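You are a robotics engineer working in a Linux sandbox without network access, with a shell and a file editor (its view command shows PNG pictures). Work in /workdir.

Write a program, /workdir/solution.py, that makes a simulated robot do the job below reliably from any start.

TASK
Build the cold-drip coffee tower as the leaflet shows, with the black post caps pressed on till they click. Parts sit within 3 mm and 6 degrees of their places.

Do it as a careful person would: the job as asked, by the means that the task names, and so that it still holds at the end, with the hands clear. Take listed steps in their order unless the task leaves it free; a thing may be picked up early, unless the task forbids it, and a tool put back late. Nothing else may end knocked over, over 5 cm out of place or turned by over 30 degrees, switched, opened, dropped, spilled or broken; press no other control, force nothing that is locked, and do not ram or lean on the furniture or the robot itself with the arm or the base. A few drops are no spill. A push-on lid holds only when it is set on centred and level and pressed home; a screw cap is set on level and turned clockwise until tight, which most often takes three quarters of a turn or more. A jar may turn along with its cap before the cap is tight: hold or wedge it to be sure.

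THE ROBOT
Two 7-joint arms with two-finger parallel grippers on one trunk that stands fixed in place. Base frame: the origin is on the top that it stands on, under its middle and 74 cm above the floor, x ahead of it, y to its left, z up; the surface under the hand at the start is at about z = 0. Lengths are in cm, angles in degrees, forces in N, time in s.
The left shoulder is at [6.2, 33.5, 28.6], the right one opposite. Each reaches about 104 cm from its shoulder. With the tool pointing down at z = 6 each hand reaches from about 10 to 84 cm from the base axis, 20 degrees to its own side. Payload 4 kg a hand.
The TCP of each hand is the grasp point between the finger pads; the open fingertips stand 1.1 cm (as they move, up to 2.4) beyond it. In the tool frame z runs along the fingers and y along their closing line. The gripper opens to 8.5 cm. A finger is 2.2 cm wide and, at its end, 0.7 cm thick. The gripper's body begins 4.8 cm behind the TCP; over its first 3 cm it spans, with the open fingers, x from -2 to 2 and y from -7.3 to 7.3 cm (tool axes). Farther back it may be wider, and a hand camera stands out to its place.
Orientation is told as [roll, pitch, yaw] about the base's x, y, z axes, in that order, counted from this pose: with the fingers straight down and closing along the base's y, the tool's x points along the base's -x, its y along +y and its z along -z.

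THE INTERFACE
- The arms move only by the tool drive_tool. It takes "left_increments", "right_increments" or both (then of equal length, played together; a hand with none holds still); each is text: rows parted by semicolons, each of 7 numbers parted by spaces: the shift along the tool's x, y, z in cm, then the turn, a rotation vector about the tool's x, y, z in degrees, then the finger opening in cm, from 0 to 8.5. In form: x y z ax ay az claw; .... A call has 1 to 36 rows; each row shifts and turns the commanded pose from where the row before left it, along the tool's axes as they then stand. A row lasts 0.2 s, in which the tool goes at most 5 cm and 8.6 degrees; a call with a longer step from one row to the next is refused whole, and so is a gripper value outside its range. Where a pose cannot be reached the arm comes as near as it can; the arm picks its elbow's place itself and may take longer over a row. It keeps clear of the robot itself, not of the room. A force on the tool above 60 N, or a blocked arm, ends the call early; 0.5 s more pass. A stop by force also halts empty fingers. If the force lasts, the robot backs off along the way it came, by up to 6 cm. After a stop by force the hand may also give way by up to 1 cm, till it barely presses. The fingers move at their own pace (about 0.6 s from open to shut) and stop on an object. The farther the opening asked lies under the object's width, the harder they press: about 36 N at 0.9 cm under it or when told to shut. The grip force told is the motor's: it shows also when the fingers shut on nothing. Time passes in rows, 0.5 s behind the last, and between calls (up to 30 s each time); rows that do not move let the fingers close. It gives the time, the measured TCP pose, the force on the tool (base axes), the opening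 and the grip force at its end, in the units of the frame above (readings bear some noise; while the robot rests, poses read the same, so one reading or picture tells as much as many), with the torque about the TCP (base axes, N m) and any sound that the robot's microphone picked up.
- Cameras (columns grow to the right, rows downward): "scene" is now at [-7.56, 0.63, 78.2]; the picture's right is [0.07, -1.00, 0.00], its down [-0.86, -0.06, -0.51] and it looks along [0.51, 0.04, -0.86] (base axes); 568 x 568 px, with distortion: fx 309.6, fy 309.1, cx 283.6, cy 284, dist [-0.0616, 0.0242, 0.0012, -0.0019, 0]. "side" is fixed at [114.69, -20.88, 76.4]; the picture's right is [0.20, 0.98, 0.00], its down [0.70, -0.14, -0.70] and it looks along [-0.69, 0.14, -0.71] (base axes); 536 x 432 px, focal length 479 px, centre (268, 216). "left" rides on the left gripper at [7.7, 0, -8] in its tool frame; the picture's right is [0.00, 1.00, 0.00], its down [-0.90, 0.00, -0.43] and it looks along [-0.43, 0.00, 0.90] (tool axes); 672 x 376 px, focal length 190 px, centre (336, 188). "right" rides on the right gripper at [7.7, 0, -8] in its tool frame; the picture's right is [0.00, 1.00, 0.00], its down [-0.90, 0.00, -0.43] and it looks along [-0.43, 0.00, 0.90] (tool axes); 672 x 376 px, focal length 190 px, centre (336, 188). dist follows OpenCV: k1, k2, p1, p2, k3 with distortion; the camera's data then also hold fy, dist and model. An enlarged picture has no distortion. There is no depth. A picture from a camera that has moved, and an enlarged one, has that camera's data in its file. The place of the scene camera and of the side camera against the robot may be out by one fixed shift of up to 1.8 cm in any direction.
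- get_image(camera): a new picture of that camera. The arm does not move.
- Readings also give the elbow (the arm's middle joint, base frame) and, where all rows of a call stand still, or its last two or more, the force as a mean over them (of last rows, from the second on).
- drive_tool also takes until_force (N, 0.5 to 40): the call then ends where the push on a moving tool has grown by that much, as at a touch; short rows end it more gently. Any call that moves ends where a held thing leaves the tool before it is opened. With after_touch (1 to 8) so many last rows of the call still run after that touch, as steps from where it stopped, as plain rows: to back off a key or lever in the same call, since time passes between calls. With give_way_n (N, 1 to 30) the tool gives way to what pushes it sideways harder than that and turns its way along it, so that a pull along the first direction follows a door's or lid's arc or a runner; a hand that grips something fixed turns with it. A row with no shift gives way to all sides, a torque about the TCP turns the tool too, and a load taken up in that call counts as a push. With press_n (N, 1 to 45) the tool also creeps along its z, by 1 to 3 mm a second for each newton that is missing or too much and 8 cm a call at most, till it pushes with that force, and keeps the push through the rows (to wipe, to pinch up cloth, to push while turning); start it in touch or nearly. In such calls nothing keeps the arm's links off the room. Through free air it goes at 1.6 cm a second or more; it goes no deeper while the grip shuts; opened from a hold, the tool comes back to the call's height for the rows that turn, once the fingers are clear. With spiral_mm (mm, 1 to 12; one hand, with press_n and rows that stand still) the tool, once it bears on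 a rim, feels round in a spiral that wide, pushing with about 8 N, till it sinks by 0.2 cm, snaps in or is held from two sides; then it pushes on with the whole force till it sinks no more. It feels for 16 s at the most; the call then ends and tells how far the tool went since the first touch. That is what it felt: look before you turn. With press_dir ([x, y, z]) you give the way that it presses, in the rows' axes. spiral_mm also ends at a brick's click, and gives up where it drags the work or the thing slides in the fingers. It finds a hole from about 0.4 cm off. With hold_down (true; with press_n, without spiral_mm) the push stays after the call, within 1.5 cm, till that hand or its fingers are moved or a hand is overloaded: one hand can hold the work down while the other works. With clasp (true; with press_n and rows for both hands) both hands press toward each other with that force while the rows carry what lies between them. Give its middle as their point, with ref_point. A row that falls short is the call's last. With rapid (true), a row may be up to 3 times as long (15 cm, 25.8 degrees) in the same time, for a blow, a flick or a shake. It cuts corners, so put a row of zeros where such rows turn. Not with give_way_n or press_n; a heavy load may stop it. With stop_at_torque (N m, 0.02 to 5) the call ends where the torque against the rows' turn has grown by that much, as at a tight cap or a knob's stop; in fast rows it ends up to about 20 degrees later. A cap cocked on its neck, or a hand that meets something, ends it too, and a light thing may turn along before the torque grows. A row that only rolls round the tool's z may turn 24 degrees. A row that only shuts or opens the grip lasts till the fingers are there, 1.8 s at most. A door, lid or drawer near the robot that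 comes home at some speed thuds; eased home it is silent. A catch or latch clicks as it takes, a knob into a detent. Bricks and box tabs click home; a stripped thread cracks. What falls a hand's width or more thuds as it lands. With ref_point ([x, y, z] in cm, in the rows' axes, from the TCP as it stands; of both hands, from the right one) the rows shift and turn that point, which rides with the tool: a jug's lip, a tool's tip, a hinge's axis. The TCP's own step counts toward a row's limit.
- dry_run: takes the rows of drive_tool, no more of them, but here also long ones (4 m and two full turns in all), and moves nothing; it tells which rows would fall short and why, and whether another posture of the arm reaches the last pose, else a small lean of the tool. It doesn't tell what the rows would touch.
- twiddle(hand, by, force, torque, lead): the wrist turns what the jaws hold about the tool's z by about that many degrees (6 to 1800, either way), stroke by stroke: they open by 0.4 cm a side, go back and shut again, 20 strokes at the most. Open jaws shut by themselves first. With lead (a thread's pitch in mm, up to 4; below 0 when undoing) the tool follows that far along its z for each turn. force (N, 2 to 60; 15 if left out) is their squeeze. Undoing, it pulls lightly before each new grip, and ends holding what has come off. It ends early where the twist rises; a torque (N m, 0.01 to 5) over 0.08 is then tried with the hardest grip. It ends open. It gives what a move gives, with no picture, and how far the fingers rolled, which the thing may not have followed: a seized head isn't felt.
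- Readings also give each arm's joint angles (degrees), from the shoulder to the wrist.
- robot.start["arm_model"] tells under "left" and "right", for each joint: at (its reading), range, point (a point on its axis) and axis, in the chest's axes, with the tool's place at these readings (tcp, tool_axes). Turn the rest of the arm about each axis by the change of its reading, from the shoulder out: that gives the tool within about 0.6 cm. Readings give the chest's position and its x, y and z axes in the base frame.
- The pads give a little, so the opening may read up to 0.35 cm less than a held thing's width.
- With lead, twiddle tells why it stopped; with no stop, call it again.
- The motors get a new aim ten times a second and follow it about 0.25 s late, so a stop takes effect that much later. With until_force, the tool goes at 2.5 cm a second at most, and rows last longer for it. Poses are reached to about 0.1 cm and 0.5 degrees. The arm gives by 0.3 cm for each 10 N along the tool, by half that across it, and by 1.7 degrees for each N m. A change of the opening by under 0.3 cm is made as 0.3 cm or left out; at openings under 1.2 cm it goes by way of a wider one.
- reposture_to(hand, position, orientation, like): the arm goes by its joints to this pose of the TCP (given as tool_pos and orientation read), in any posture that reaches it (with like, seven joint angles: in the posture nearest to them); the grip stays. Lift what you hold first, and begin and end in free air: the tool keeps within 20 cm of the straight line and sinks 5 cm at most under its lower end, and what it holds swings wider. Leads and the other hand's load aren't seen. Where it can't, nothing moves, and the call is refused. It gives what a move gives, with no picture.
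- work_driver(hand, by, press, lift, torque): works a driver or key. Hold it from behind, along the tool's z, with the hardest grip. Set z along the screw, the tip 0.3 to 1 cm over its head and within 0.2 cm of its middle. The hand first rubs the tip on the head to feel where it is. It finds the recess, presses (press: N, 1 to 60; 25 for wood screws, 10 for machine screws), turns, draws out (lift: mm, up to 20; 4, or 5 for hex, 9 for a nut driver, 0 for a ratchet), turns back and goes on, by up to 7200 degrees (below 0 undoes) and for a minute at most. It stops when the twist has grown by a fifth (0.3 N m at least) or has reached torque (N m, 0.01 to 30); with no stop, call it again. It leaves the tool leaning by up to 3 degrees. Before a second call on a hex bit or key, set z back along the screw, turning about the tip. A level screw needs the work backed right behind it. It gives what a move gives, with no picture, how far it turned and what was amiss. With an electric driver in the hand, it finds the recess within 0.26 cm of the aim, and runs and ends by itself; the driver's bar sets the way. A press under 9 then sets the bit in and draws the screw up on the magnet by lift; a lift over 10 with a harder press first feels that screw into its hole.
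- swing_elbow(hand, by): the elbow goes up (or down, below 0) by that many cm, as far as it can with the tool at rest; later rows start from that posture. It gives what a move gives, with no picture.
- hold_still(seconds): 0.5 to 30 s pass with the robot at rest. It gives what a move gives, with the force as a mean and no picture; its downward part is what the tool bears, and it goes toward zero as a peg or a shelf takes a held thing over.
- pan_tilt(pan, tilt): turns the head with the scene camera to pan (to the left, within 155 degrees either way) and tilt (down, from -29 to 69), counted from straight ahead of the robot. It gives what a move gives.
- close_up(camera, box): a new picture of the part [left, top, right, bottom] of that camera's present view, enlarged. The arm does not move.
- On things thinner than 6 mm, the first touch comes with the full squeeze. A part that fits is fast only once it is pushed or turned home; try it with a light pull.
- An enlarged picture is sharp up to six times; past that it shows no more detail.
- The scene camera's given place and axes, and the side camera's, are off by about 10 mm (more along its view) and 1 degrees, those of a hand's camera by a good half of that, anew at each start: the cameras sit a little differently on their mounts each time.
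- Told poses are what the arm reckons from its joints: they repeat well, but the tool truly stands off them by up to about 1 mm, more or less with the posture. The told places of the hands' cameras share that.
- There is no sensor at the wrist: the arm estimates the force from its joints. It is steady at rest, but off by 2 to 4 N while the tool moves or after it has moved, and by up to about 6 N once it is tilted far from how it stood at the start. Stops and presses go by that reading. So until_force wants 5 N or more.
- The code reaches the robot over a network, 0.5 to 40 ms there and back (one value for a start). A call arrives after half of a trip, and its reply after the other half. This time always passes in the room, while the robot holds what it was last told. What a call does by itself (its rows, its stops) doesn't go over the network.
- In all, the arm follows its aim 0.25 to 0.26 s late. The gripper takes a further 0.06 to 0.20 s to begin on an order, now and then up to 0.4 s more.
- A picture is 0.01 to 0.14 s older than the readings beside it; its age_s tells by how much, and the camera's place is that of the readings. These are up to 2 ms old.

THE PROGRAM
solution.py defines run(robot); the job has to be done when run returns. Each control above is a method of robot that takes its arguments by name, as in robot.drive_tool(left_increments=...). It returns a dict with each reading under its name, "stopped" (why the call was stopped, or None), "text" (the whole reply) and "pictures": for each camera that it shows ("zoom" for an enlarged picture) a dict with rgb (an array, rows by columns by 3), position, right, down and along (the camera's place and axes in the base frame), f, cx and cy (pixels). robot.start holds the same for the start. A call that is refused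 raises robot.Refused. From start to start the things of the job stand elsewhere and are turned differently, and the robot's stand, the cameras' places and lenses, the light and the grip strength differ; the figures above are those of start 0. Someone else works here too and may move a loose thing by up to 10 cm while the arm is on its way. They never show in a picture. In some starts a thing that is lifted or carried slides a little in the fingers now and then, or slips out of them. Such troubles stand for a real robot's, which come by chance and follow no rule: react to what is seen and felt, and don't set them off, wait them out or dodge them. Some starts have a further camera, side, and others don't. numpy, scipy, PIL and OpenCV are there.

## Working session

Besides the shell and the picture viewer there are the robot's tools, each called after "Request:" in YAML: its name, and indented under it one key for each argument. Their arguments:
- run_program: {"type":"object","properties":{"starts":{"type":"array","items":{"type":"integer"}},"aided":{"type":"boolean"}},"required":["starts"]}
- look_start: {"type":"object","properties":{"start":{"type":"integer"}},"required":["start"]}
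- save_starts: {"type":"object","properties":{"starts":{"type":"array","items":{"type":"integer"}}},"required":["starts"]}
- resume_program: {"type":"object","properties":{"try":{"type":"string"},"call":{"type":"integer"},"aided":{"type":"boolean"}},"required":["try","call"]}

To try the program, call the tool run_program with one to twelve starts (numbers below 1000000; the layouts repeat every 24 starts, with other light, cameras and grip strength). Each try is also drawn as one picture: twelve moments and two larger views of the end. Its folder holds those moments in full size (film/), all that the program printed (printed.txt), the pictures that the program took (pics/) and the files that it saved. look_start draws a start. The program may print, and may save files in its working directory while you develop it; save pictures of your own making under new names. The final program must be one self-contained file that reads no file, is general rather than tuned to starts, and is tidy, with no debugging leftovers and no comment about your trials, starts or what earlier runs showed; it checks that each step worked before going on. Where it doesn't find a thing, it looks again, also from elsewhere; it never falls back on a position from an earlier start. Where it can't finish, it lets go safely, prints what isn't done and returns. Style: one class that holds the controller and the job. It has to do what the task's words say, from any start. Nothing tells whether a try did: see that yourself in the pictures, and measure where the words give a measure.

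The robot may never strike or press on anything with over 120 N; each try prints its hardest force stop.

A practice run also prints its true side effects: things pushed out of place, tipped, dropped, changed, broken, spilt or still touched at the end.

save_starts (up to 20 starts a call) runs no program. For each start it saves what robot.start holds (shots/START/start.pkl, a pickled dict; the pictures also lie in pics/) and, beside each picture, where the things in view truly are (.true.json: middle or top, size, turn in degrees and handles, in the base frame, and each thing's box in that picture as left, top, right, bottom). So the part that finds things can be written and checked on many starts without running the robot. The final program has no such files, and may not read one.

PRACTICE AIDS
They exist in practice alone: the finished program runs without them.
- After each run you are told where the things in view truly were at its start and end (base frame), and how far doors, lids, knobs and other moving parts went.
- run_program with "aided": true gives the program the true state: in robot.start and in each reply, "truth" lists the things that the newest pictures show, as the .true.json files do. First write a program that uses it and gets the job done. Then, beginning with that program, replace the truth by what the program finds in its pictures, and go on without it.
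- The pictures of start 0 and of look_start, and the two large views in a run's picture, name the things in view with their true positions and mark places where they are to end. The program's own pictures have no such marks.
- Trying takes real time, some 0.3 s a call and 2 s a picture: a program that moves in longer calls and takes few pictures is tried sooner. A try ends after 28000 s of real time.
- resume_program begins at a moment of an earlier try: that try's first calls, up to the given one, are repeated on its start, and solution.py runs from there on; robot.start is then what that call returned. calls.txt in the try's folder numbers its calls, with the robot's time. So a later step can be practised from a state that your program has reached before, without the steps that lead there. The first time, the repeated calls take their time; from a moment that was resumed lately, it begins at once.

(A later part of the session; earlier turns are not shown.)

```bash
cd /workdir/runs/012_start3; sed -n '3,200p' log.txt | cut -c1-150 | grep -v confirm
```

```text
stock 
   walnut shelf [ 58.9  -40.07   2.59] tilt 0.5 0.83 
   maple shelf [ 54.95 -28.42   2.59] tilt 0.5 0.79 
   water funnel [51.12 41.65  4.43] tilt 0.1 0.73 
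   brass dripper [37.28 15.23  3.17] tilt 0.6 0.72 
   steel filter [39.05 28.1   4.86] tilt 0.2 0.69 
   post cap [ 39.39 -26.41   2.27] tilt 1.4 0.69 
   post cap [ 44.97 -28.69   2.28] tilt 1.1 0.68 
   post cap [ 44.79 -23.7    2.27] tilt 1.4 0.68 
   brass post [ 38.48 -43.22   6.6 ] tilt 0.3 0.63 
   carafe [52.49 14.62  5.22] tilt 0.1 0.62 
   walnut post [ 45.1  -45.67   7.86] tilt 0.1 0.61 
   brass post [ 38.1  -32.25   6.58] tilt 0.2 0.61 
   funnel lid [61.47 17.82  2.78] tilt 0.2 0.60 
   walnut post [ 44.69 -34.7    7.82] tilt 0.3 0.59 
   walnut post [ 44.9  -40.19   7.86] tilt 0.3 0.58 
   brewing cup [48.03 25.79  4.98] tilt 0.2 0.55 
   brass post [ 38.32 -37.73   5.26] tilt 179.8 0.52
carafe, left hand, t 86.7
   carafe [52.47 14.6   5.29] tilt 0.1 0.70 cost 0.0 lean 0/0
   grip 4.37 42.9 [-1.4, 0.0, 0.8]
   held 0.65 w 4.37 foot [-0.03 -0.03 -0.07] turn [-0.5 -0.  -0. ]
   bearer base [43.71 -1.59  1.34] tilt 0.1 0.82 moved [0.06 0.11 0.04]
   held 0.64 w 4.37 foot [-0.06 -0.01 -0.04] turn [-0.  -0.1 -0. ]
   held 0.65 w 4.37 foot [ 0.04  0.01 -0.03] turn [-0.   0.2 -0. ]
   miss [-0.12 -0.01  0.  ] [-0.   0.2 -0.3]
   miss [-0.07  0.01  0.  ] [ 0.   0.3 -0.3]
   miss [ 0.1  -0.01  0.  ] [-0.   0.2 -0.3]
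stopped: stopped in row 7 (left hand): the force on the tool changed by as much as was asked; the commanded pose now lies on the row's line, as far al
   touch at 0.20 [-0.8, -0.3, -0.9]
   pressed to 0.18 [-1.5, 3.0, 13.6] None
   spiral to 0.33 t: 160.1
left_tool_pos: [43.18, -2.14, 10.58]
left_orientation: [-1.2, 0.9, 139.5]
left_contact_force: [6.2, 2.5, 5.4]
left_mean force: [-2.24, 0.8, 7.15]
left_moment: [0.01, -0.55, 0.07]
left_width: 4.37
left_grasp_force: 42.9
left_joint angles: [34.5, 40.1, -15.5, 90.0, 14.5, 51.1, -15.0]
left_elb
   check 0.68 [-0.38 -0.27  0.09] tilt 0.1
walnut post, right hand, t 165.6
   walnut post [ 45.12 -45.69   7.77] tilt 0.0 0.79 cost 0.1 lean 0/0
   grip 2.01 42.5 [-1.8, -0.3, 0.2]
   held 0.61 w 2.01 foot [-0.19  0.05  0.03] turn [-0.5 -0.2 -0. ]
   bearer base [43.43 -1.86  1.33] tilt 0.0 0.74 moved [-0.28 -0.27 -0.  ]
   held 0.59 w 2.01 foot [-0.02 -0.06  0.06] turn [0.1 0.2 0. ]
   held 0.61 w 2.01 foot [ 0.02  0.01 -0.  ] turn [ 0.1  0.2 -0. ]
   miss [-0.11  0.06 -0.  ] [ 0.   0.4 -0.2]
   miss [-0.01 -0.03 -0.  ] [ 0.   0.4 -0.2]
stopped: stopped in row 12 (right hand): the force on the tool changed by as much as was asked; the commanded pose now lies on the row's line, as far 
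   touch at 0.03 [-0.6, 0.7, 1.6]
   pressed to 0.03 [-3.8, -2.4, 15.1] None
   check 0.79 [0.03 0.05 0.15] tilt 0.1
walnut post, right hand, t 210.6
   walnut post [ 44.73 -34.69   7.8 ] tilt 0.1 0.81 cost 0.2 lean 0/0
   grip 1.98 42.5 [-1.2, 2.3, 0.5]
   held 0.59 w 1.98 foot [ 0.07 -0.05  0.16] turn [ 0.3  0.4 -0. ]
   bearer base [43.41 -1.83  1.3 ] tilt 0.3 0.75 moved [-0.02  0.02 -0.03]
   held 0.61 w 1.98 foot [ 0.01 -0.06  0.04] turn [-0.1  0.1  0. ]
   held 0.60 w 1.98 foot [ 0.01  0.01 -0.02] turn [-0. -0.  0.]
   miss [ 0.03  0.01 -0.  ] [ 0.1 -0.2  0.1]
stopped: stopped in row 13 (right hand): the force on the tool changed by as much as was asked; the commanded pose now lies on the row's line, as far 
   touch at 0.10 [-3.0, 1.1, -0.4]
   pressed to 0.12 [-6.0, -1.0, 13.1] None
   check 0.79 [ 0.06 -0.01  0.11] tilt 0.1
walnut post, right hand, t 251.1
   walnut post [ 44.96 -40.2    7.86] tilt 0.1 0.78 cost 0.0 lean 0/0
   grip 1.98 42.8 [0.3, 1.0, 2.0]
   held 0.62 w 1.98 foot [-0.    0.02  0.11] turn [-0.5  0.2  0. ]
   bearer base [43.42 -1.85  1.32] tilt 0.3 0.55 moved [ 0.01 -0.02  0.02]
   held 0.63 w 1.94 foot [ 0.03 -0.05  0.05] turn [ 0.   0.2 -0. ]
   held 0.60 w 1.94 foot [-0.01 -0.03 -0.  ] turn [ 0.1 -0.1 -0. ]
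   miss [ 0.12 -0.11 -0.  ] [ 0.  -0.1  0. ]
   miss [-0.03 -0.   -0.  ] [-0. -0.  0.]
stopped: stopped in row 12 (right hand): the force on the tool changed by as much as was asked; the commanded pose now lies on the row's line, as far 
   touch at 0.07 [-2.0, 1.0, 2.3]
   pressed to 0.07 [-5.3, 0.0, 13.1] None
   check 0.75 [0.07 0.01 0.09] tilt 0.2
walnut shelf, right hand, t 295.4
   walnut shelf [ 58.89 -40.03   2.56] tilt 0.2 0.78 cost 0.1 lean 0/0
   grip 1.75 42.8 [-1.4, 0.9, 0.4]
   held 0.73 w 1.75 foot [ 0.06 -0.11  0.09] turn [-0.   0.2 -0. ]
   bearer walnut post [36.91 -1.03  7.48] tilt 0.1 0.57 moved [ 0.01 -0.   -0.05]
   bearer walnut post [46.09 -7.91  7.52] tilt 0.2 0.60 moved [ 0.03 -0.02  0.03]
   bearer walnut post [47.43  3.43  7.47] tilt 0.0 0.60 moved [-0.   -0.01  0.  ]
   held 0.74 w 1.75 foot [ 0.    0.03 -0.08] turn [0.1 0.1 0.1]
   held 0.78 w 1.75 foot [-0.02  0.01  0.04] turn [-0.1 -0.1 -0. ]
   miss [-0.03  0.01  0.  ] [ 0.4 -0.1 -0.1]
stopped: stopped in row 17 (right hand): the force on the tool changed by as much as was asked; the commanded pose now lies on the row's line, as far 
   touch at 0.02 [-1.2, 0.4, 0.3]
   pressed to 0.06 [-2.2, -1.0, 15.3] None
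   check 0.65 [0.05 0.07 0.03] tilt 0.2
brewing cup, left hand, t 331.3
   brewing cup [48.02 25.76  5.  ] tilt 0.1 0.76 cost 0.0 lean 0/0
   grip 5.36 42.5 [-1.0, 0.0, 0.5]
   held 0.56 w 5.36 foot [ 0.04 -0.09  0.03] turn [ 0.  0. -0.]
   bearer walnut shelf [43.56 -1.74 12.3 ] tilt 0.3 0.67 moved [0.04 0.02 0.03]
   held 0.55 w 5.36 foot [-0.06 -0.01 -0.03] turn [ 0.1 -0.1 -0. ]
   held 0.54 w 5.36 foot [0.01 0.03 0.04] turn [-0.  0. -0.]
   miss [ 0.   0.1 -0. ] [ 0.1 -0.   0. ]
   miss [-0.02 -0.04 -0.  ] [ 0.1 -0.   0. ]
   miss [-0.01  0.06 -0.  ] [ 0.1 -0.1  0.1]
   touch at -0.10 [-3.8, 2.7, 6.3]
   pressed to -0.10 [-4.2, 3.0, 13.7] None
   check 0.72 [ 0.    0.02 -0.09] tilt 0.2
steel filter, left hand, t 372.8
   steel filter [39.04 28.07  4.77] tilt 0.1 0.81 cost 0.6 lean 0/0
   grip 1.29 42.5 [-2.2, 1.6, 0.7]
   held 0.69 w 1.29 foot [ 0.04 -0.02  0.05] turn [-0.5  0.7  0. ]
   bearer brewing cup [43.61 -1.73 14.93] tilt 0.2 0.71 moved [ 0.05 -0.02  0.03]
   held 0.69 w 1.29 foot [-0.02  0.01 -0.21] turn [-0.1 -0.1  0. ]
   held 0.68 w 1.29 foot [ 0.02 -0.   -0.02] turn [ 0.2 -0.  -0. ]
   miss [ 0.02 -0.06  0.  ] [-0.1 -0.2 -0.1]
   miss [ 0.02 -0.06  0.  ] [-0.1 -0.2 -0.1]
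   miss [0.02 0.04 0.  ] [-0.1 -0.2 -0. ]
stopped: stopped in row 33 (left hand): the force on the tool changed by as much as was asked; the commanded pose now lies on the row's line, as far a
   touch at -0.04 [-2.0, 0.1, 0.9]
   pressed to -0.06 [-2.7, 0.1, 13.1] None
   check 0.74 [ 0.12 -0.04 -0.1 ] tilt 0.3
brass post, right hand, t 411.2
   brass post [ 38.54 -43.19   6.56] tilt 0.3 0.74 cost 0.1 lean 0/0
   grip 2.01 42.8 [-1.7, 0.8, 1.1]
   held 0.71 w 2.01 foot [ 0.01  0.03 -0.15] turn [-0.4 -0.1 -0. ]
   bearer walnut shelf [43.56 -1.81 12.28] tilt 0.4 0.56 moved [-0.   -0.08 -0.02]
   held 0.69 w 2.01 foot [ 0.03 -0.07 -0.01] turn [-0.  -0.2 -0. ]
   held 0.70 w 2.01 foot [ 0.01  0.04 -0.01] turn [-0.  -0.3  0. ]
   miss [ 0.01  0.01 -0.  ] [-0.3  0.  -0. ]
   touch at 0.10 [-3.9, 0.2, 6.3]
   pressed to 0.07 [-4.1, -0.7, 13.1] None
   check 0.78 [-0.06  0.03 -0.02] tilt 0.1
brass post, right hand, t 452.3
   brass post [ 38.12 -32.2    6.54] tilt 0.3 0.78 cost 0.2 lean 0/0
   grip 2.01 42.7 [-2.1, 0.5, -0.9]
   held 0.69 w 2.01 foot [ 0.05 -0.03 -0.01] turn [ 0.2 -0.6  0. ]
   bearer walnut shelf [43.54 -1.85 12.29] tilt 0.8 0.50 moved [-0.02 -0.03  0.01]
   held 0.71 w 2.01 foot [-0.02 -0.08 -0.  ] turn [-0.1 -0.1 -0. ]
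   held 0.67 w 2.01 foot [ 0.   -0.01  0.01] turn [-0. -0. -0.]
   miss [0.06 0.05 0.  ] [ 0.5 -0.   0.2]
   miss [-0.04  0.04  0.  ] [ 0.5 -0.   0.2]
   miss [-0.04  0.04  0.  ] [ 0.5 -0.   0.2]
stopped: stopped in row 12 (right hand): the force on the tool changed by as much as was asked; the commanded pose now lies on the row's line, as far 
   touch at 0.15 [-1.8, -1.0, 1.2]
   pressed to 0.15 [-1.8, -1.0, 14.9] None
   check 0.82 [-0.05  0.09  0.  ] tilt 0.1
brass post, right hand, t 497.6
```

```bash
cd /workdir; wc -l src/*.py dev/*.py; cat src/a_head.py src/b_geom.py src/c_shapes.py
```

```text
    15 src/a_head.py
    93 src/b_geom.py
   162 src/c_shapes.py
   177 src/d_vision.py
   136 src/e_search.py
   147 src/f_planning.py
   452 src/g_job.py
   108 dev/base.py
     3 dev/build.py
    26 dev/collect.py
    22 dev/data.py
    17 dev/debug.py
    18 dev/m_base.py
    16 dev/m_prof.py
    54 dev/meas.py
    20 dev/mkinst.py
    17 dev/rect.py
    16 dev/sheet.py
    11 dev/t1.py
    25 dev/t2.py
    12 dev/t3.py
    19 dev/t4.py
    13 dev/t5.py
    36 dev/t6.py
    14 dev/t7.py
    17 dev/t8.py
    11 dev/t9.py
  1182 dev/tower.py
    26 dev/vt.py
  2865 total
"""Build the cold-drip coffee tower that the leaflet shows.

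Every part is found by matching its edges in the hand cameras' pictures, which
are first calibrated on the tower's base. A part is measured again in the
fingers, lowered onto its seat by touch, and checked there before the next one.
Lengths are in cm, angles in degrees, forces in N; a pose is a 4 x 4 matrix.
"""
from types import SimpleNamespace as Record

import cv2
import numpy as np
from numpy.lib.stride_tricks import sliding_window_view
from scipy.spatial import cKDTree
from scipy.spatial.transform import Rotation


# ------------------------------------------------------------------ geometry

X, Y, Z = np.eye(3)
FINGERS_DOWN = np.diag([-1.0, 1.0, -1.0])


def unit(v):
    v = np.asarray(v, float)
    return v / np.maximum(np.linalg.norm(v, axis=-1, keepdims=True), 1e-9)


def turn(vector):
    """Rotation matrix of a rotation vector in degrees."""
    return cv2.Rodrigues(np.radians(np.asarray(vector, float)))[0]


def turn_of(rotation):
    """Rotation vector in degrees of a rotation matrix."""
    return Rotation.from_matrix(rotation).as_rotvec(degrees=True)


def angle_between(a, b):
    return np.degrees(np.arccos(np.clip(unit(a) @ unit(b), -1, 1)))


def turn_onto(a, b):
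    """The shortest rotation that takes direction a to direction b."""
    axis = np.cross(a, b)
    return turn(unit(axis if np.any(axis) else np.cross(a, X + 2 * Y)) * angle_between(a, b))


def bearing(v):
    return np.degrees(np.arctan2(v[1], v[0]))


def heading(degrees):
    return turn(Z * degrees) @ X


def wrap(degrees):
    return (degrees + 180) % 360 - 180


def frame(position=(0, 0, 0), rotation=np.eye(3)):
    pose = np.eye(4)
    pose[:3, :3], pose[:3, 3] = rotation, position
    return pose


def shifted(pose, shift):
    return frame(pose[:3, 3] + shift, pose[:3, :3])


def place(pose, points):
    return np.asarray(points, float) @ pose[:3, :3].T + pose[:3, 3]


def inverse(pose):
    return frame(-pose[:3, :3].T @ pose[:3, 3], pose[:3, :3].T)


def grid(*axes):
    return np.stack(np.meshgrid(*axes, indexing="ij"), -1).reshape(-1, len(axes))


def span(half, step):
    return np.arange(-np.floor(half / step), np.floor(half / step) + 1) * step


def arc(radius, height, centre=(0, 0), start=0, sweep=360, gap=0.35):
    """Points on a level circle, each with its tangent."""
    count = max(int(np.radians(sweep) * radius / gap), int(sweep / 24), 2)
    a = np.radians(start + sweep * (np.arange(count) + 0.5) / count)
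    cos, sin = np.cos(a), np.sin(a)
    return np.c_[centre[0] + radius * cos, centre[1] + radius * sin, height + 0 * a, -sin, cos, 0 * a]


def line(start, end, gap=0.35):
    """Points on a straight edge, each with its tangent."""
    start, way = np.asarray(start, float), np.subtract(end, start)
    count = max(1, round(np.linalg.norm(way) / gap))
    points = start + ((np.arange(count) + 0.5) / count)[:, None] * way
    return np.c_[points, np.tile(unit(way), (count, 1))]


def repeated(edges, times):
    """Edges repeated evenly round the z axis."""
    edges = np.vstack(edges)
    return np.vstack([(edges.reshape(-1, 3) @ turn(Z * 360 * k / times).T).reshape(-1, 6)
                      for k in range(times)])


# ------------------------------------------------------------ the kit's parts
#
# A shape holds a part's edges for matching, its skin for keeping clear of it,
# its tint (log red/green, log blue/green) and its grip: the point between the
# pads, the width there, how far the fingertips may go past that point, and the
# room that the open fingers leave on each side.

SECTION_CELL = 0.02
POST_CIRCLE = 6.6
POST_PLACES = [POST_CIRCLE * heading(a) for a in (0, 120, 240)]
SHELF_NOTCH = 3.55
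PAD_HALF_WIDTH = 1.1


def turned(name, tint, outer, inner=(), bands=(), glass=False, grip=None):
    """A part of revolution from its (radius, height) profile, foot first.

    inner goes on from the top down into a hollow, and bands are circles where
    only the colour changes. grip is (height, width, bite).
    """
    profile = np.array([(0, 0), *outer, *inner], float)
    profile = np.vstack([profile, (0, profile[-1, 1])])
    ways = unit(np.diff(profile, axis=0))
    normals = np.c_[ways[:, 1], -ways[:, 0]]
    rings, faces, creased = [], [], []
    corners = [(*profile[k + 1], normals[k], normals[k + 1]) for k in range(len(ways) - 1)]
    for radius, height, below, above in corners + [(*band, (1, 0), (1, 0)) for band in bands]:
        ring = arc(radius, height)
        outward = unit(ring[:, :3] * (1, 1, 0))
        rings.append(ring)
        faces.append(np.stack([n[0] * outward + n[1] * Z for n in (below, above)], 1))
        creased += [(radius, height) in bands or angle_between(below, above) > 42] * len(ring)
    sides = [(line((*profile[k], 0), (*profile[k + 1], 0)), normals[k]) for k in range(1, len(outer))]
    flanks = [(*point[:2], *normal) for points, normal in sides if normal[0] > 0.3 for point in points]
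    section = np.zeros((800, 200), np.uint8)
    cv2.fillPoly(section, [np.round(profile / SECTION_CELL).astype(np.int32)], 1)
    radius, height = profile.max(0)
    stations = [*outer, *(point[:2] for points, _ in sides for point in points[1::2])]
    return Record(name=name, tint=tint, edges=np.vstack(rings), faces=np.vstack(faces),
                  creased=np.array(creased), flanks=np.array(flanks), glass=glass,
                  section=cv2.erode(section, np.ones((3, 3), np.uint8)),
                  skin=np.vstack([arc(r, h, gap=0.7)[:, :3] for r, h in stations]),
                  core=np.outer(np.linspace(0.2, 0.8, 9) * height, Z), radius=radius, height=height,
                  middle=Z * height / 2, folds=0, templates={},
                  grip=Record(point=Z * grip[0], width=grip[1], bite=grip[2], room=1.0))


def board(name, tint, edges, face, core, folds=1, levels=(0,), grip=None):
    """A part that is known by the edges on its one face; face is points all over it."""
    skin = np.vstack([face, edges[::2, :3]])
    return Record(name=name, tint=tint, edges=edges, flanks=None, core=np.array(core),
                  skin=np.vstack([skin, edges[::2, :3] * (1, 1, 0)]),
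                  radius=np.hypot(*skin[:, :2].T).max(), height=skin[:, 2].max(),
                  middle=Z * skin[:, 2].max() / 2, folds=folds, levels=levels, templates={}, grip=grip)


def base_plate():
    rim = repeated([line((9, -7, 2.2), (9, 7, 2.2), 0.7), arc(2, 2.2, (7, 7), 0, 90, 0.7)], 4)
    holes = [arc(0.56, 2.2, centre, gap=0.12) for centre in POST_PLACES]
    return board("base", (0.3, -0.2), np.vstack([rim, arc(3.9, 2.6), arc(3.58, 2.6), *holes]),
                 face=grid(span(8, 1), span(8, 1), [2.2]), core=arc(5.2, 2.2, gap=3)[:, :3],
                 levels=(-1, 0, 1))


def shelf(name, tint, bore):
    """A three-lobed shelf, pinched between its bore and a notch."""
    lobe = [arc(1.35, 1, (POST_CIRCLE, 0), -90, 180), arc(0.57, 1, (POST_CIRCLE, 0))]
    lobe += [line(SHELF_NOTCH * heading(60 * side) + Z, (POST_CIRCLE, 1.35 * side, 1)) for side in (1, -1)]
    face = repeated([line((2.8, 1.8 * t, 1), (6, 0.8 * t, 1), 0.7) for t in (-1, -0.5, 0, 0.5, 1)], 3)[:, :3]
    inner, outer = np.sqrt(bore ** 2 - PAD_HALF_WIDTH ** 2), SHELF_NOTCH + 0.2
    grip = Record(point=heading(60) * (inner + outer) / 2 + Z / 2, width=outer - inner, bite=0.3,
                  room=min(inner - 0.5, 0.9))
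    return board(name, tint, np.vstack([repeated(lobe, 3), arc(bore, 1)]), face, face[::7], 3, (0, 1.2, 2), grip)


def leaflet():
    """The leaflet on its easel: a ruled sheet that leans back by 30 degrees."""
    def spot(across, up):
        return np.array([-up / 2, across, 0.4 + up * np.sqrt(0.75)])

    edges = [line(spot(-21, up), spot(21, up), 1) for up in (0, 0.9, 9.3, 18, 29.7)]
    edges += [line(spot(across, 0), spot(across, 29.7), 0.5) for across in (-21, 21)]
    sheet = np.array([spot(across, up) for across, up in grid(span(21, 1.5), np.linspace(0, 29.7, 21))])
    return board("leaflet", (0.03, -0.07), np.vstack(edges), np.vstack([sheet, sheet[::2] * (1, 1, 0.5)]),
                 core=[spot(across, 9.8) for across in span(18, 3)])


LEAFLET = leaflet()
BASE = base_plate()
CARAFE = turned(
    "carafe", (-0.04, -0.05),
    [(3.05, 0), (3.35, 0.35), (3.35, 2.85), (2.14, 5.97), (2.2, 5.97), (2.2, 7.3), (2.3, 7.82)],
    [(2.1, 7.82)], bands=[(2.2, 7.3), (3.12, 0.37)], glass=True, grip=(6.9, 4.6, 0.9))
WALNUT_POST = turned(
    "walnut post", (0.26, -0.13),
    [(0.35, 0), (0.5, 0.17), (0.5, 1.3), (1, 1.3), (1, 2.5), (0.87, 2.8), (1, 3.1), (1, 8.9),
     (0.87, 9.2), (1, 9.5), (1, 10.7), (0.5, 10.7), (0.5, 12.73), (0.35, 12.9)], grip=(8.2, 2, 0.9))
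WALNUT_SHELF = shelf("walnut shelf", (0.32, -0.19), 2.15)
CUP = turned(
    "brewing cup", (-0.04, -0.03), [(1.82, 0), (2.05, 0.25), (2.05, 1.6), (2.71, 1.6), (2.71, 7.6)],
    [(2.41, 7.6), (2.41, 2.02), (1.7, 2.02), (1.7, 0.42)], bands=[(2.73, 6.8)], glass=True,
    grip=(6.2, 5.5, 1.2))
FILTER = turned(
    "steel filter", (0.01, -0.05),
    [(2.1, 0), (2.3, 0.15), (2.3, 0.45), (0.25, 0.45), (0.25, 6.05), (0.62, 6.05), (0.62, 7.1), (0.45, 7.25)],
    grip=(6.6, 1.25, 0.8))
BRASS_POST = turned(
    "brass post", (0.05, -0.33), [(1, 0), (1, 10.1), (0.5, 10.1), (0.5, 11.73), (0.35, 11.9)],
    grip=(7.6, 2, 0.9))
MAPLE_SHELF = shelf("maple shelf", (0.14, -0.28), 1.42)
CAP = turned(
    "post cap", (0.04, -0.05), [(0.9, 0), (0.9, 1.3), (0.82, 1.7), (0.6, 1.95), (0.2, 2.1)],
    grip=(0.9, 1.8, 0.55))
DRIPPER = turned(
    "brass dripper", (0.17, -0.44),
    [(0.2, 0), (0.42, 0.8), (1.15, 1.1), (1.35, 1.4), (1.35, 2.44), (2, 2.44), (2, 3.95)],
    [(1.25, 3.95), (1.25, 2.68)], grip=(3.3, 4, 0.6))
FUNNEL = turned(
    "water funnel", (-0.24, 0.12), [(0.95, 0), (1.2, 0.2), (1.2, 1.2), (1.98, 1.2), (2.91, 2.45), (2.91, 8.7)],
    [(2.63, 8.7), (2.63, 2.55), (0.9, 1.45), (0.9, 0)], grip=(7, 5.85, 1.2))
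LID = turned(
    "funnel lid", (0.34, -0.21),
    [(2.35, 0), (2.56, 0.2), (2.56, 0.7), (3, 0.7), (3, 1.2), (2.7, 1.4), (0.7, 1.4), (0.87, 2.85), (0.7, 3.15)],
    bands=[(0.87, 2.85)], grip=(2.5, 1.75, 0.8))


def leaflet_steps(base):
    """The leaflet's steps in their order.

    Each part's foot goes to a spot on the parts of earlier steps, and the last
    depth cm of its way there are inside its seat.
    """
    def step(shape, on, spot, depth):
        steps.append(Record(shape=shape, on=on, spot=spot, depth=depth, part=None, setbacks=0))
        return steps[-1]

    steps, ground = [], Record(part=base)
    step(CARAFE, [ground], 2.2 * Z, 0.4)
    walnut = [step(WALNUT_POST, [ground], spot + 0.9 * Z, 1.3) for spot in POST_PLACES]
    lower = step(WALNUT_SHELF, walnut, 10.7 * Z, 2.2)
    cup = step(CUP, [lower], -0.6 * Z, 1.6)
    step(FILTER, [cup], 2.02 * Z, 5.6)
    brass = [step(BRASS_POST, [lower], spot + Z, 1.2) for spot in POST_PLACES]
    upper = step(MAPLE_SHELF, brass, 10.1 * Z, 1.8)
    for spot in POST_PLACES:
        step(CAP, [upper], spot + Z, 0.8)
    dripper = step(DRIPPER, [upper], -1.44 * Z, 2.44)
    funnel = step(FUNNEL, [dripper], 2.75 * Z, 1.2)
    step(LID, [funnel], 8 * Z, 0.7)
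    return steps


def seat_of(step):
    """Where a step's part belongs, going by the parts that bear it."""
    spots = np.array([place(under.part.pose, step.spot) for under in step.on])
    if len(spots) == 1:
        return frame(spots[0], step.on[0].part.pose[:3, :3] if step.shape is LID else np.eye(3))
    middle = spots.mean(0)
    way = sum(turn(Z * -120 * k) @ (spot - middle) for k, spot in enumerate(spots))
    return frame(middle, turn(Z * bearing(way)))
```

```bash
cd /workdir; cat src/d_vision.py src/e_search.py
```

```text
# -------------------------------------------------------------- edge matching

DIRECTIONS = 8
RAY_STEPS = np.r_[0.08, 0.14, 0.22, np.arange(0.35, 3, 0.2), np.arange(3, 12, 0.4)]


def tip_reach(opening):
    """How far the fingertips stand beyond the TCP at this opening."""
    return np.sqrt(5.7 ** 2 - (opening / 2 - 0.5) ** 2) - 3.25


def hand_boxes(opening):
    """Boxes round one half of the hand (y > 0): fingertip, finger, knuckle, palm, wrist, camera."""
    half, tip = opening / 2, tip_reach(opening)
    return np.array([[(-PAD_HALF_WIDTH, half, tip - 0.6), (PAD_HALF_WIDTH, half + 0.9, tip)],
                     [(-PAD_HALF_WIDTH, half, tip - 4.2), (PAD_HALF_WIDTH, half + 1.5, tip - 0.6)],
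                     [(-2, half, -7.8), (2, half + 3.1, tip - 4.2)],
                     [(-2, 0, -7.8), (2, 4.5, -4.8)],
                     [(-4.8, 0, -36), (4.8, 4.8, -7.8)],
                     [(2, 0, -13), (11, 7, -6)]])


def hidden(view, points):
    """Which points are behind the camera, the hand or what the hand holds."""
    to_tool = inverse(view.tool)
    eye = place(to_tool, view.eye)
    way = place(to_tool, points) - eye
    boxes = hand_boxes(view.opening)[:4] + [[-0.1], [0.1]]
    boxes = np.vstack([boxes, boxes * (1, -1, 1)])
    hits = (boxes[:, :, None] - eye) / np.where(np.abs(way) < 1e-6, 1e-6, way)
    enter, leave = hits.min(1).max(2), hits.max(1).min(2)
    covered = ((enter < leave) & (enter < 1) & (leave > 0)).any(0)
    if view.load is not None:
        covered |= cKDTree(unit(view.load - eye)).query(unit(way))[0] < 0.03
    return covered | ((points - view.eye) @ view.axes[2] < 2)


def outline(shape, eye):
    """Points and tangents of the edges that show from an eye in the part's own frame."""
    if shape.flanks is None:
        return shape.edges
    facing = np.einsum("nkd,nd->nk", shape.faces, eye - shape.edges[:, :3]) > 0
    edges = [shape.edges[shape.creased | (facing[:, 0] != facing[:, 1])]]
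    radius, height, out, up = shape.flanks.T
    cos = (radius - up / out * (eye[2] - height)) / max(np.hypot(*eye[:2]), 1e-3)
    for side in (1, -1):
        a = np.arctan2(eye[1], eye[0]) + side * np.arccos(np.clip(cos, -1, 1))
        edges.append(np.c_[radius * np.cos(a), radius * np.sin(a), height,
                           -up * np.cos(a), -up * np.sin(a), out][np.abs(cos) < 0.97])
    edges = np.vstack(edges)
    return edges if shape.glass else edges[~behind_solid(shape, edges[:, :3], eye)]


def behind_solid(shape, points, eye):
    """Which of its own points a turned part hides from the eye."""
    rays = points[:, None] + unit(eye - points)[:, None] * RAY_STEPS[:, None]
    rows = np.round(rays[..., 2] / SECTION_CELL).astype(int).clip(-1, 799)
    columns = np.round(np.hypot(rays[..., 0], rays[..., 1]) / SECTION_CELL).astype(int)
    return shape.section[rows, columns.clip(1, 199)].any(1)


def visible_edges(shape, pose, view):
    """Points and tangents, in the base frame, of the edges a view should show."""
    edges = outline(shape, place(inverse(pose), view.eye))
    points, tangents = place(pose, edges[:, :3]), edges[:, 3:] @ pose[:3, :3].T
    shown = ~hidden(view, points) & inside(view, project(view, points))
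    return points[shown], tangents[shown]


def project(view, points):
    local = (points - view.eye) @ view.axes.T
    return view.centre + view.f * local[..., :2] / local[..., 2:]


def inside(view, pixels):
    return np.all((pixels > 2) & (pixels < view.size - 3), -1)


def sample(image, pixels):
    pixels = pixels.astype(np.float32)
    return cv2.remap(image, pixels[..., 0], pixels[..., 1], cv2.INTER_LINEAR,
                     borderMode=cv2.BORDER_REPLICATE)


def probe_edges(shape, pose, view, reach):
    """The picture's edges along short scans across each expected edge."""
    points, tangents = visible_edges(shape, pose, view)
    if len(points) < 8:
        return None
    pixels = project(view, points)
    along = unit(project(view, points + 0.01 * tangents) - pixels)
    across = along[:, ::-1] * (1, -1)
    depth = (points - view.eye) @ view.axes[2]
    scale = view.f / np.median(depth)
    steps = span(np.clip(reach * scale, 3, 70) + 2, 1.0)
    scans = pixels[:, None] + steps[:, None] * across[:, None]
    before, on, after = (sample(view.image, scans + k * along[:, None]) for k in (-2, 0, 2))
    mean = (before + on + after) / 3
    slope = np.linalg.norm(mean[:, 2:] - mean[:, :-2], axis=2) / 2
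    askew = np.linalg.norm(after - before, axis=2)[:, 2:-2] / 4
    left, mid, right = slope[:, :-2], slope[:, 1:-1], slope[:, 2:]
    contrast = np.maximum(mid - 1.5 * askew - view.grain, 0) * ((mid > left) & (mid >= right))
    offsets = steps[2:-2] + np.clip((left - right) / np.minimum(left - 2 * mid + right, -1e-6) / 2, -1, 1)
    lean = ((pixels - view.centre) * across).sum(1) / view.f
    gain = np.c_[across, -lean] @ view.axes * (view.f / depth)[:, None]
    return Record(points=points, gain=gain, offsets=offsets, scale=scale,
                  strength=contrast / (contrast + view.grain + 0.5))


def support(shape, pose, views):
    """The share of a part's expected edges that the pictures show at this pose."""
    shares, counts = [], []
    for view in views:
        probe = probe_edges(shape, pose, view, 0.15)
        if probe:
            near = np.exp(-0.5 * (probe.offsets / max(1.0, 0.05 * probe.scale)) ** 2)
            shares.append((probe.strength * near).max(1).sum())
            counts.append(len(probe.points))
    return sum(shares) / (sum(counts) + 10)


def fit(shape, pose, views, doubt, reach, axes=np.eye(3), calibrate=False):
    """Refine a pose against the edges in the views.

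    doubt holds the prior spread of the shifts and turns along the given axes,
    and reach is how far off an edge may lie at first. With calibrate, the
    mount of the views' camera is refined too, and the views are corrected.
    """
    doubt = np.r_[doubt[:3], np.radians(doubt[3:])]
    if calibrate:
        doubt = np.r_[doubt, [0.8] * 3, np.radians([1.0] * 3)]
    total = np.zeros(len(doubt))
    for reach in np.geomspace(reach, 0.1, 3 + int(np.log2(max(reach / 0.1, 1)) * 1.5)):
        pivot = place(pose, shape.middle)
        probes = []
        for view in views:
            probe = probe_edges(shape, pose, view, reach)
            if probe:
                columns = [probe.gain @ axes, np.cross(probe.points - pivot, probe.gain) @ axes]
                if calibrate:
                    columns += [-probe.gain @ view.axes.T,
                                -np.cross(probe.points - view.eye, probe.gain) @ view.axes.T]
                probe.slopes = np.hstack(columns)
                probes.append(probe)
        step = np.zeros(len(doubt))
        for narrowing in (0.6, 0.5, 0.4, 0.3):
            matrix, pull = np.diag(doubt ** -2.0), -total / doubt ** 2
            for probe in probes:
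                width = max(1.0, narrowing * reach * probe.scale)
                miss = probe.offsets - (probe.slopes @ step)[:, None]
                votes = probe.strength * np.exp(-0.5 * (miss / width) ** 2)
                weight = 0.3 / width ** 2 / (votes.sum(1) + 0.2)
                matrix += probe.slopes.T @ (probe.slopes * (weight * votes.sum(1))[:, None])
                pull += probe.slopes.T @ (weight * (votes * probe.offsets).sum(1))
            step = np.linalg.solve(matrix, pull)
        total += step
        rotation = turn(np.degrees(axes @ step[3:6])) @ pose[:3, :3]
        pose = frame(pivot + axes @ step[:3] - rotation @ shape.middle, rotation)
        for view in views if calibrate else ():
            view.eye = view.eye + step[6:9] @ view.axes
            view.axes = turn(np.degrees(step[9:])).T @ view.axes
    return pose


def make_view(camera, f, centre, size, tool, opening, load=None):
    """A camera at a pose, on a hand that may hold a load (its skin in the tool's frame)."""
    return Record(eye=camera[:3, 3], axes=camera[:3, :3].T, f=f, centre=np.subtract(centre, 0.5),
                  size=np.array(size), tool=tool, opening=opening, load=load)


def with_picture(view, rgb, distance):
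    """The view with its picture of things about that far away."""
    image = cv2.GaussianBlur(rgb.astype(np.float32), (0, 0), 0.9)
    slope = np.linalg.norm(image[::3, 2:] - image[::3, :-2], axis=2) / 2
    return Record(**vars(view), image=image, grain=np.percentile(slope, 35), distance=distance, directions=None)


# ------------------------------------------------------------------ searching

SEARCH_CELL = 0.35
SEARCH_TILE = 36
TEMPLATE_POINTS = 56


def direction_maps(view):
    """For each edge direction, how clearly such an edge runs near each pixel."""
    if view.directions is None:
        dx, dy = (cv2.Sobel(view.image, -1, *order, scale=1 / 8) for order in ((1, 0), (0, 1)))
        cos, sin = (cv2.GaussianBlur(m.sum(2), (0, 0), 1) for m in (dx * dx - dy * dy, 2 * dx * dy))
        energy = np.hypot(cos, sin) + 1e-6
        contrast = np.maximum(np.sqrt(energy) - 1.5 * view.grain, 0)
        strength = contrast / (contrast + view.grain + 1)
        size = 2 * round(0.1 * view.f / view.distance) + 1
        maps = []
        for a in np.arange(DIRECTIONS) * 2 * np.pi / DIRECTIONS:
            agreement = np.maximum(-(cos * float(np.cos(a)) + sin * float(np.sin(a))) / energy, 0)
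            spread = cv2.dilate(strength * agreement ** 3, np.ones((size, size), np.uint8))
            maps.append(cv2.GaussianBlur(spread, (0, 0), size / 2))
        maps = np.dstack(maps)
        maps = 128 + 127 * (maps - maps.mean(2, keepdims=True))
        view.directions = [maps[..., k:k + 4].astype(np.uint8) for k in range(0, DIRECTIONS, 4)]
    return view.directions


def edge_volume(view, corner, cells):
    """The direction maps as they fall on a block of cells: direction, z, y, x."""
    lens = np.array([[view.f, 0, view.centre[0]], [0, view.f, view.centre[1]], [0, 0, 1]]) @ view.axes
    layers = [[cv2.warpPerspective(
        maps, lens @ np.c_[X * SEARCH_CELL, Y * SEARCH_CELL, corner + k * SEARCH_CELL * Z - view.eye],
        tuple(cells[:2]), flags=cv2.WARP_INVERSE_MAP, borderValue=(128,) * 4)
        for k in range(cells[2])] for maps in direction_maps(view)]
    return np.ascontiguousarray(np.concatenate(layers, 3).transpose(3, 0, 1, 2))


def template(shape, slant):
    """A fixed number of the edges that show from a slant of so many degrees off the axis."""
    if slant not in shape.templates:
        edges = outline(shape, shape.middle + 40 * turn(Y * slant) @ Z)
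        shape.templates[slant] = edges[np.linspace(0, len(edges) - 1, TEMPLATE_POINTS).astype(int)]
    return shape.templates[slant]


def posed_templates(shape, stances, centre, view):
    """Points about the part's middle and their picture directions, for each stance."""
    rotations = stances[:, :3, :3]
    middles = centre + (stances[:, :3, 3] + rotations @ shape.middle) * Z
    sights = unit(np.einsum("sij,si->sj", rotations, view.eye - middles))
    if shape.flanks is not None:
        facing = Rotation.from_rotvec(np.arctan2(sights[:, 1], sights[:, 0])[:, None] * Z)
        rotations = rotations @ facing.as_matrix()
    edges = np.array([template(shape, 5 * round(a / 5)) for a in np.degrees(np.arccos(sights[:, 2]))])
    points = middles[:, None] + (edges[..., :3] - shape.middle) @ rotations.transpose(0, 2, 1)
    along = project(view, points + 0.01 * edges[..., 3:] @ rotations.transpose(0, 2, 1)) - project(view, points)
    directions = np.round(np.arctan2(along[..., 1], along[..., 0]) / np.pi * DIRECTIONS).astype(int)
    return points, directions % DIRECTIONS


def search(shape, stances, views, low, high, count):
    """The likeliest poses of a part whose middle lies between two corners."""
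    tile = min(SEARCH_TILE, int(np.max(np.subtract(high, low)) / SEARCH_CELL) + 1)
    tiles = np.ceil(np.subtract(high, low) / SEARCH_CELL / tile).astype(int)
    margin = int(np.linalg.norm(shape.skin - shape.middle, axis=1).max() / SEARCH_CELL) + 2
    heights = np.array([place(stance, shape.skin)[:, 2] for stance in stances])
    corner = np.r_[np.subtract(low, margin * SEARCH_CELL), heights.min() - SEARCH_CELL]
    cells = np.r_[tiles * tile + 2 * margin, int(np.ptp(heights) / SEARCH_CELL) + 3]
    scores = np.zeros((len(stances), *(tiles[::-1] * tile)), np.int32)
    for view in views:
        windows = sliding_window_view(edge_volume(view, corner, cells), (tile, tile), (2, 3))
        for x, y in grid(*(np.arange(n) * tile for n in tiles)):
            centre = np.r_[low + (np.array([x, y]) + tile // 2) * SEARCH_CELL, 0]
            points, directions = posed_templates(shape, stances, centre, view)
            if ((points - view.eye) @ view.axes[2]).min() < 2:
                continue
            i, j, k = np.round((points - corner) / SEARCH_CELL).astype(int).transpose(2, 0, 1)
            block = windows[directions, k.clip(0, cells[2] - 1), j - tile // 2, i - tile // 2]
            scores[:, y:y + tile, x:x + tile] += block.sum(1, dtype=np.uint16) - np.int32(128 * TEMPLATE_POINTS)
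    best = scores.max(0).astype(np.float32)
    peaks = np.argwhere(best == cv2.dilate(best, np.ones((5, 5), np.uint8)))
    poses = []
    for y, x in peaks[np.argsort(-best[tuple(peaks.T)])[:count]]:
        stance = stances[scores[:, y, x].argmax()]
        middle = low + np.array([x, y]) * SEARCH_CELL
        poses.append(shifted(stance, np.r_[middle - place(stance, shape.middle)[:2], 0]))
    return poses


def likeness(shape, pose, views):
    """How well the pictures bear out this part at this pose, by its edges and its tint."""
    tints = []
    for view in views:
        pixels = project(view, place(pose, shape.core))
        shown = inside(view, pixels) & ~hidden(view, place(pose, shape.core))
        if shown.sum() > 2:
            red, green, blue = np.median(sample(view.image, pixels[None, shown])[0], 0) + 4
            tints.append(np.log([red / green, blue / green]))
    miss = np.linalg.norm(np.median(tints, 0) - shape.tint) if tints else 0
    return support(shape, pose, views) * np.exp(-0.5 * (max(miss - 0.1, 0) / 0.2) ** 2)


def find(shape, stances, views, low, high, count):
    """Candidates for a part between two corners, the best first."""
    poses = [fit(shape, pose, views, (0.5, 0.5, 0.5, 6, 6, 6), 0.45)
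             for pose in search(shape, stances, views, np.asarray(low), high, count)]
    found = [Record(shape=shape, pose=pose, score=likeness(shape, pose, views)) for pose in poses]
    return sorted(found, key=lambda part: -part.score)


def same_thing(part, other):
    """Whether a candidate is just the edges of a part that is known already."""
    gaps = cKDTree(place(other.pose, other.shape.skin)).query(place(part.pose, part.shape.edges[:, :3]))[0]
    apart = np.linalg.norm(place(part.pose, part.shape.middle) - place(other.pose, other.shape.middle))
    return np.mean(gaps < 0.5) > 0.45 or apart < 1.5


def resting_stances(shape):
    """The ways in which a part may rest on the table, on a tray or across its edge."""
    def resting(rotation, level):
        return frame(Z * (level - (shape.skin @ rotation[2]).min()), rotation)

    if shape.flanks is None:
        return np.array([resting(turn(Z * yaw), level) for level in shape.levels
                         for yaw in np.arange(0, 360 / shape.folds, 35 / shape.radius)])
    stances = [resting(np.eye(3), level) for level in (0, 0.6, 1.3, 2.1)]
    tilts = np.arange(35, 170)
    rise = np.array([place(resting(turn(X * tilt), 0), shape.middle)[2] for tilt in tilts])
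    stable = [tilts[k] for k in range(1, len(rise) - 1) if rise[k] == rise[max(k - 8, 0):k + 8].min()]
    for tilt in sorted({90, 180, *stable, *[14, 27] * bool(shape.radius > 1.5)}):
        steps = int(np.sin(np.radians(tilt)) * 5 * max(shape.height / 2, shape.radius)) + 1
        stances += [resting(turn(heading(360 * k / steps) * tilt), level)
                    for k in range(steps) for level in ((0,) if tilt < 30 else (0, 1.2))]
    return np.array(stances)
```

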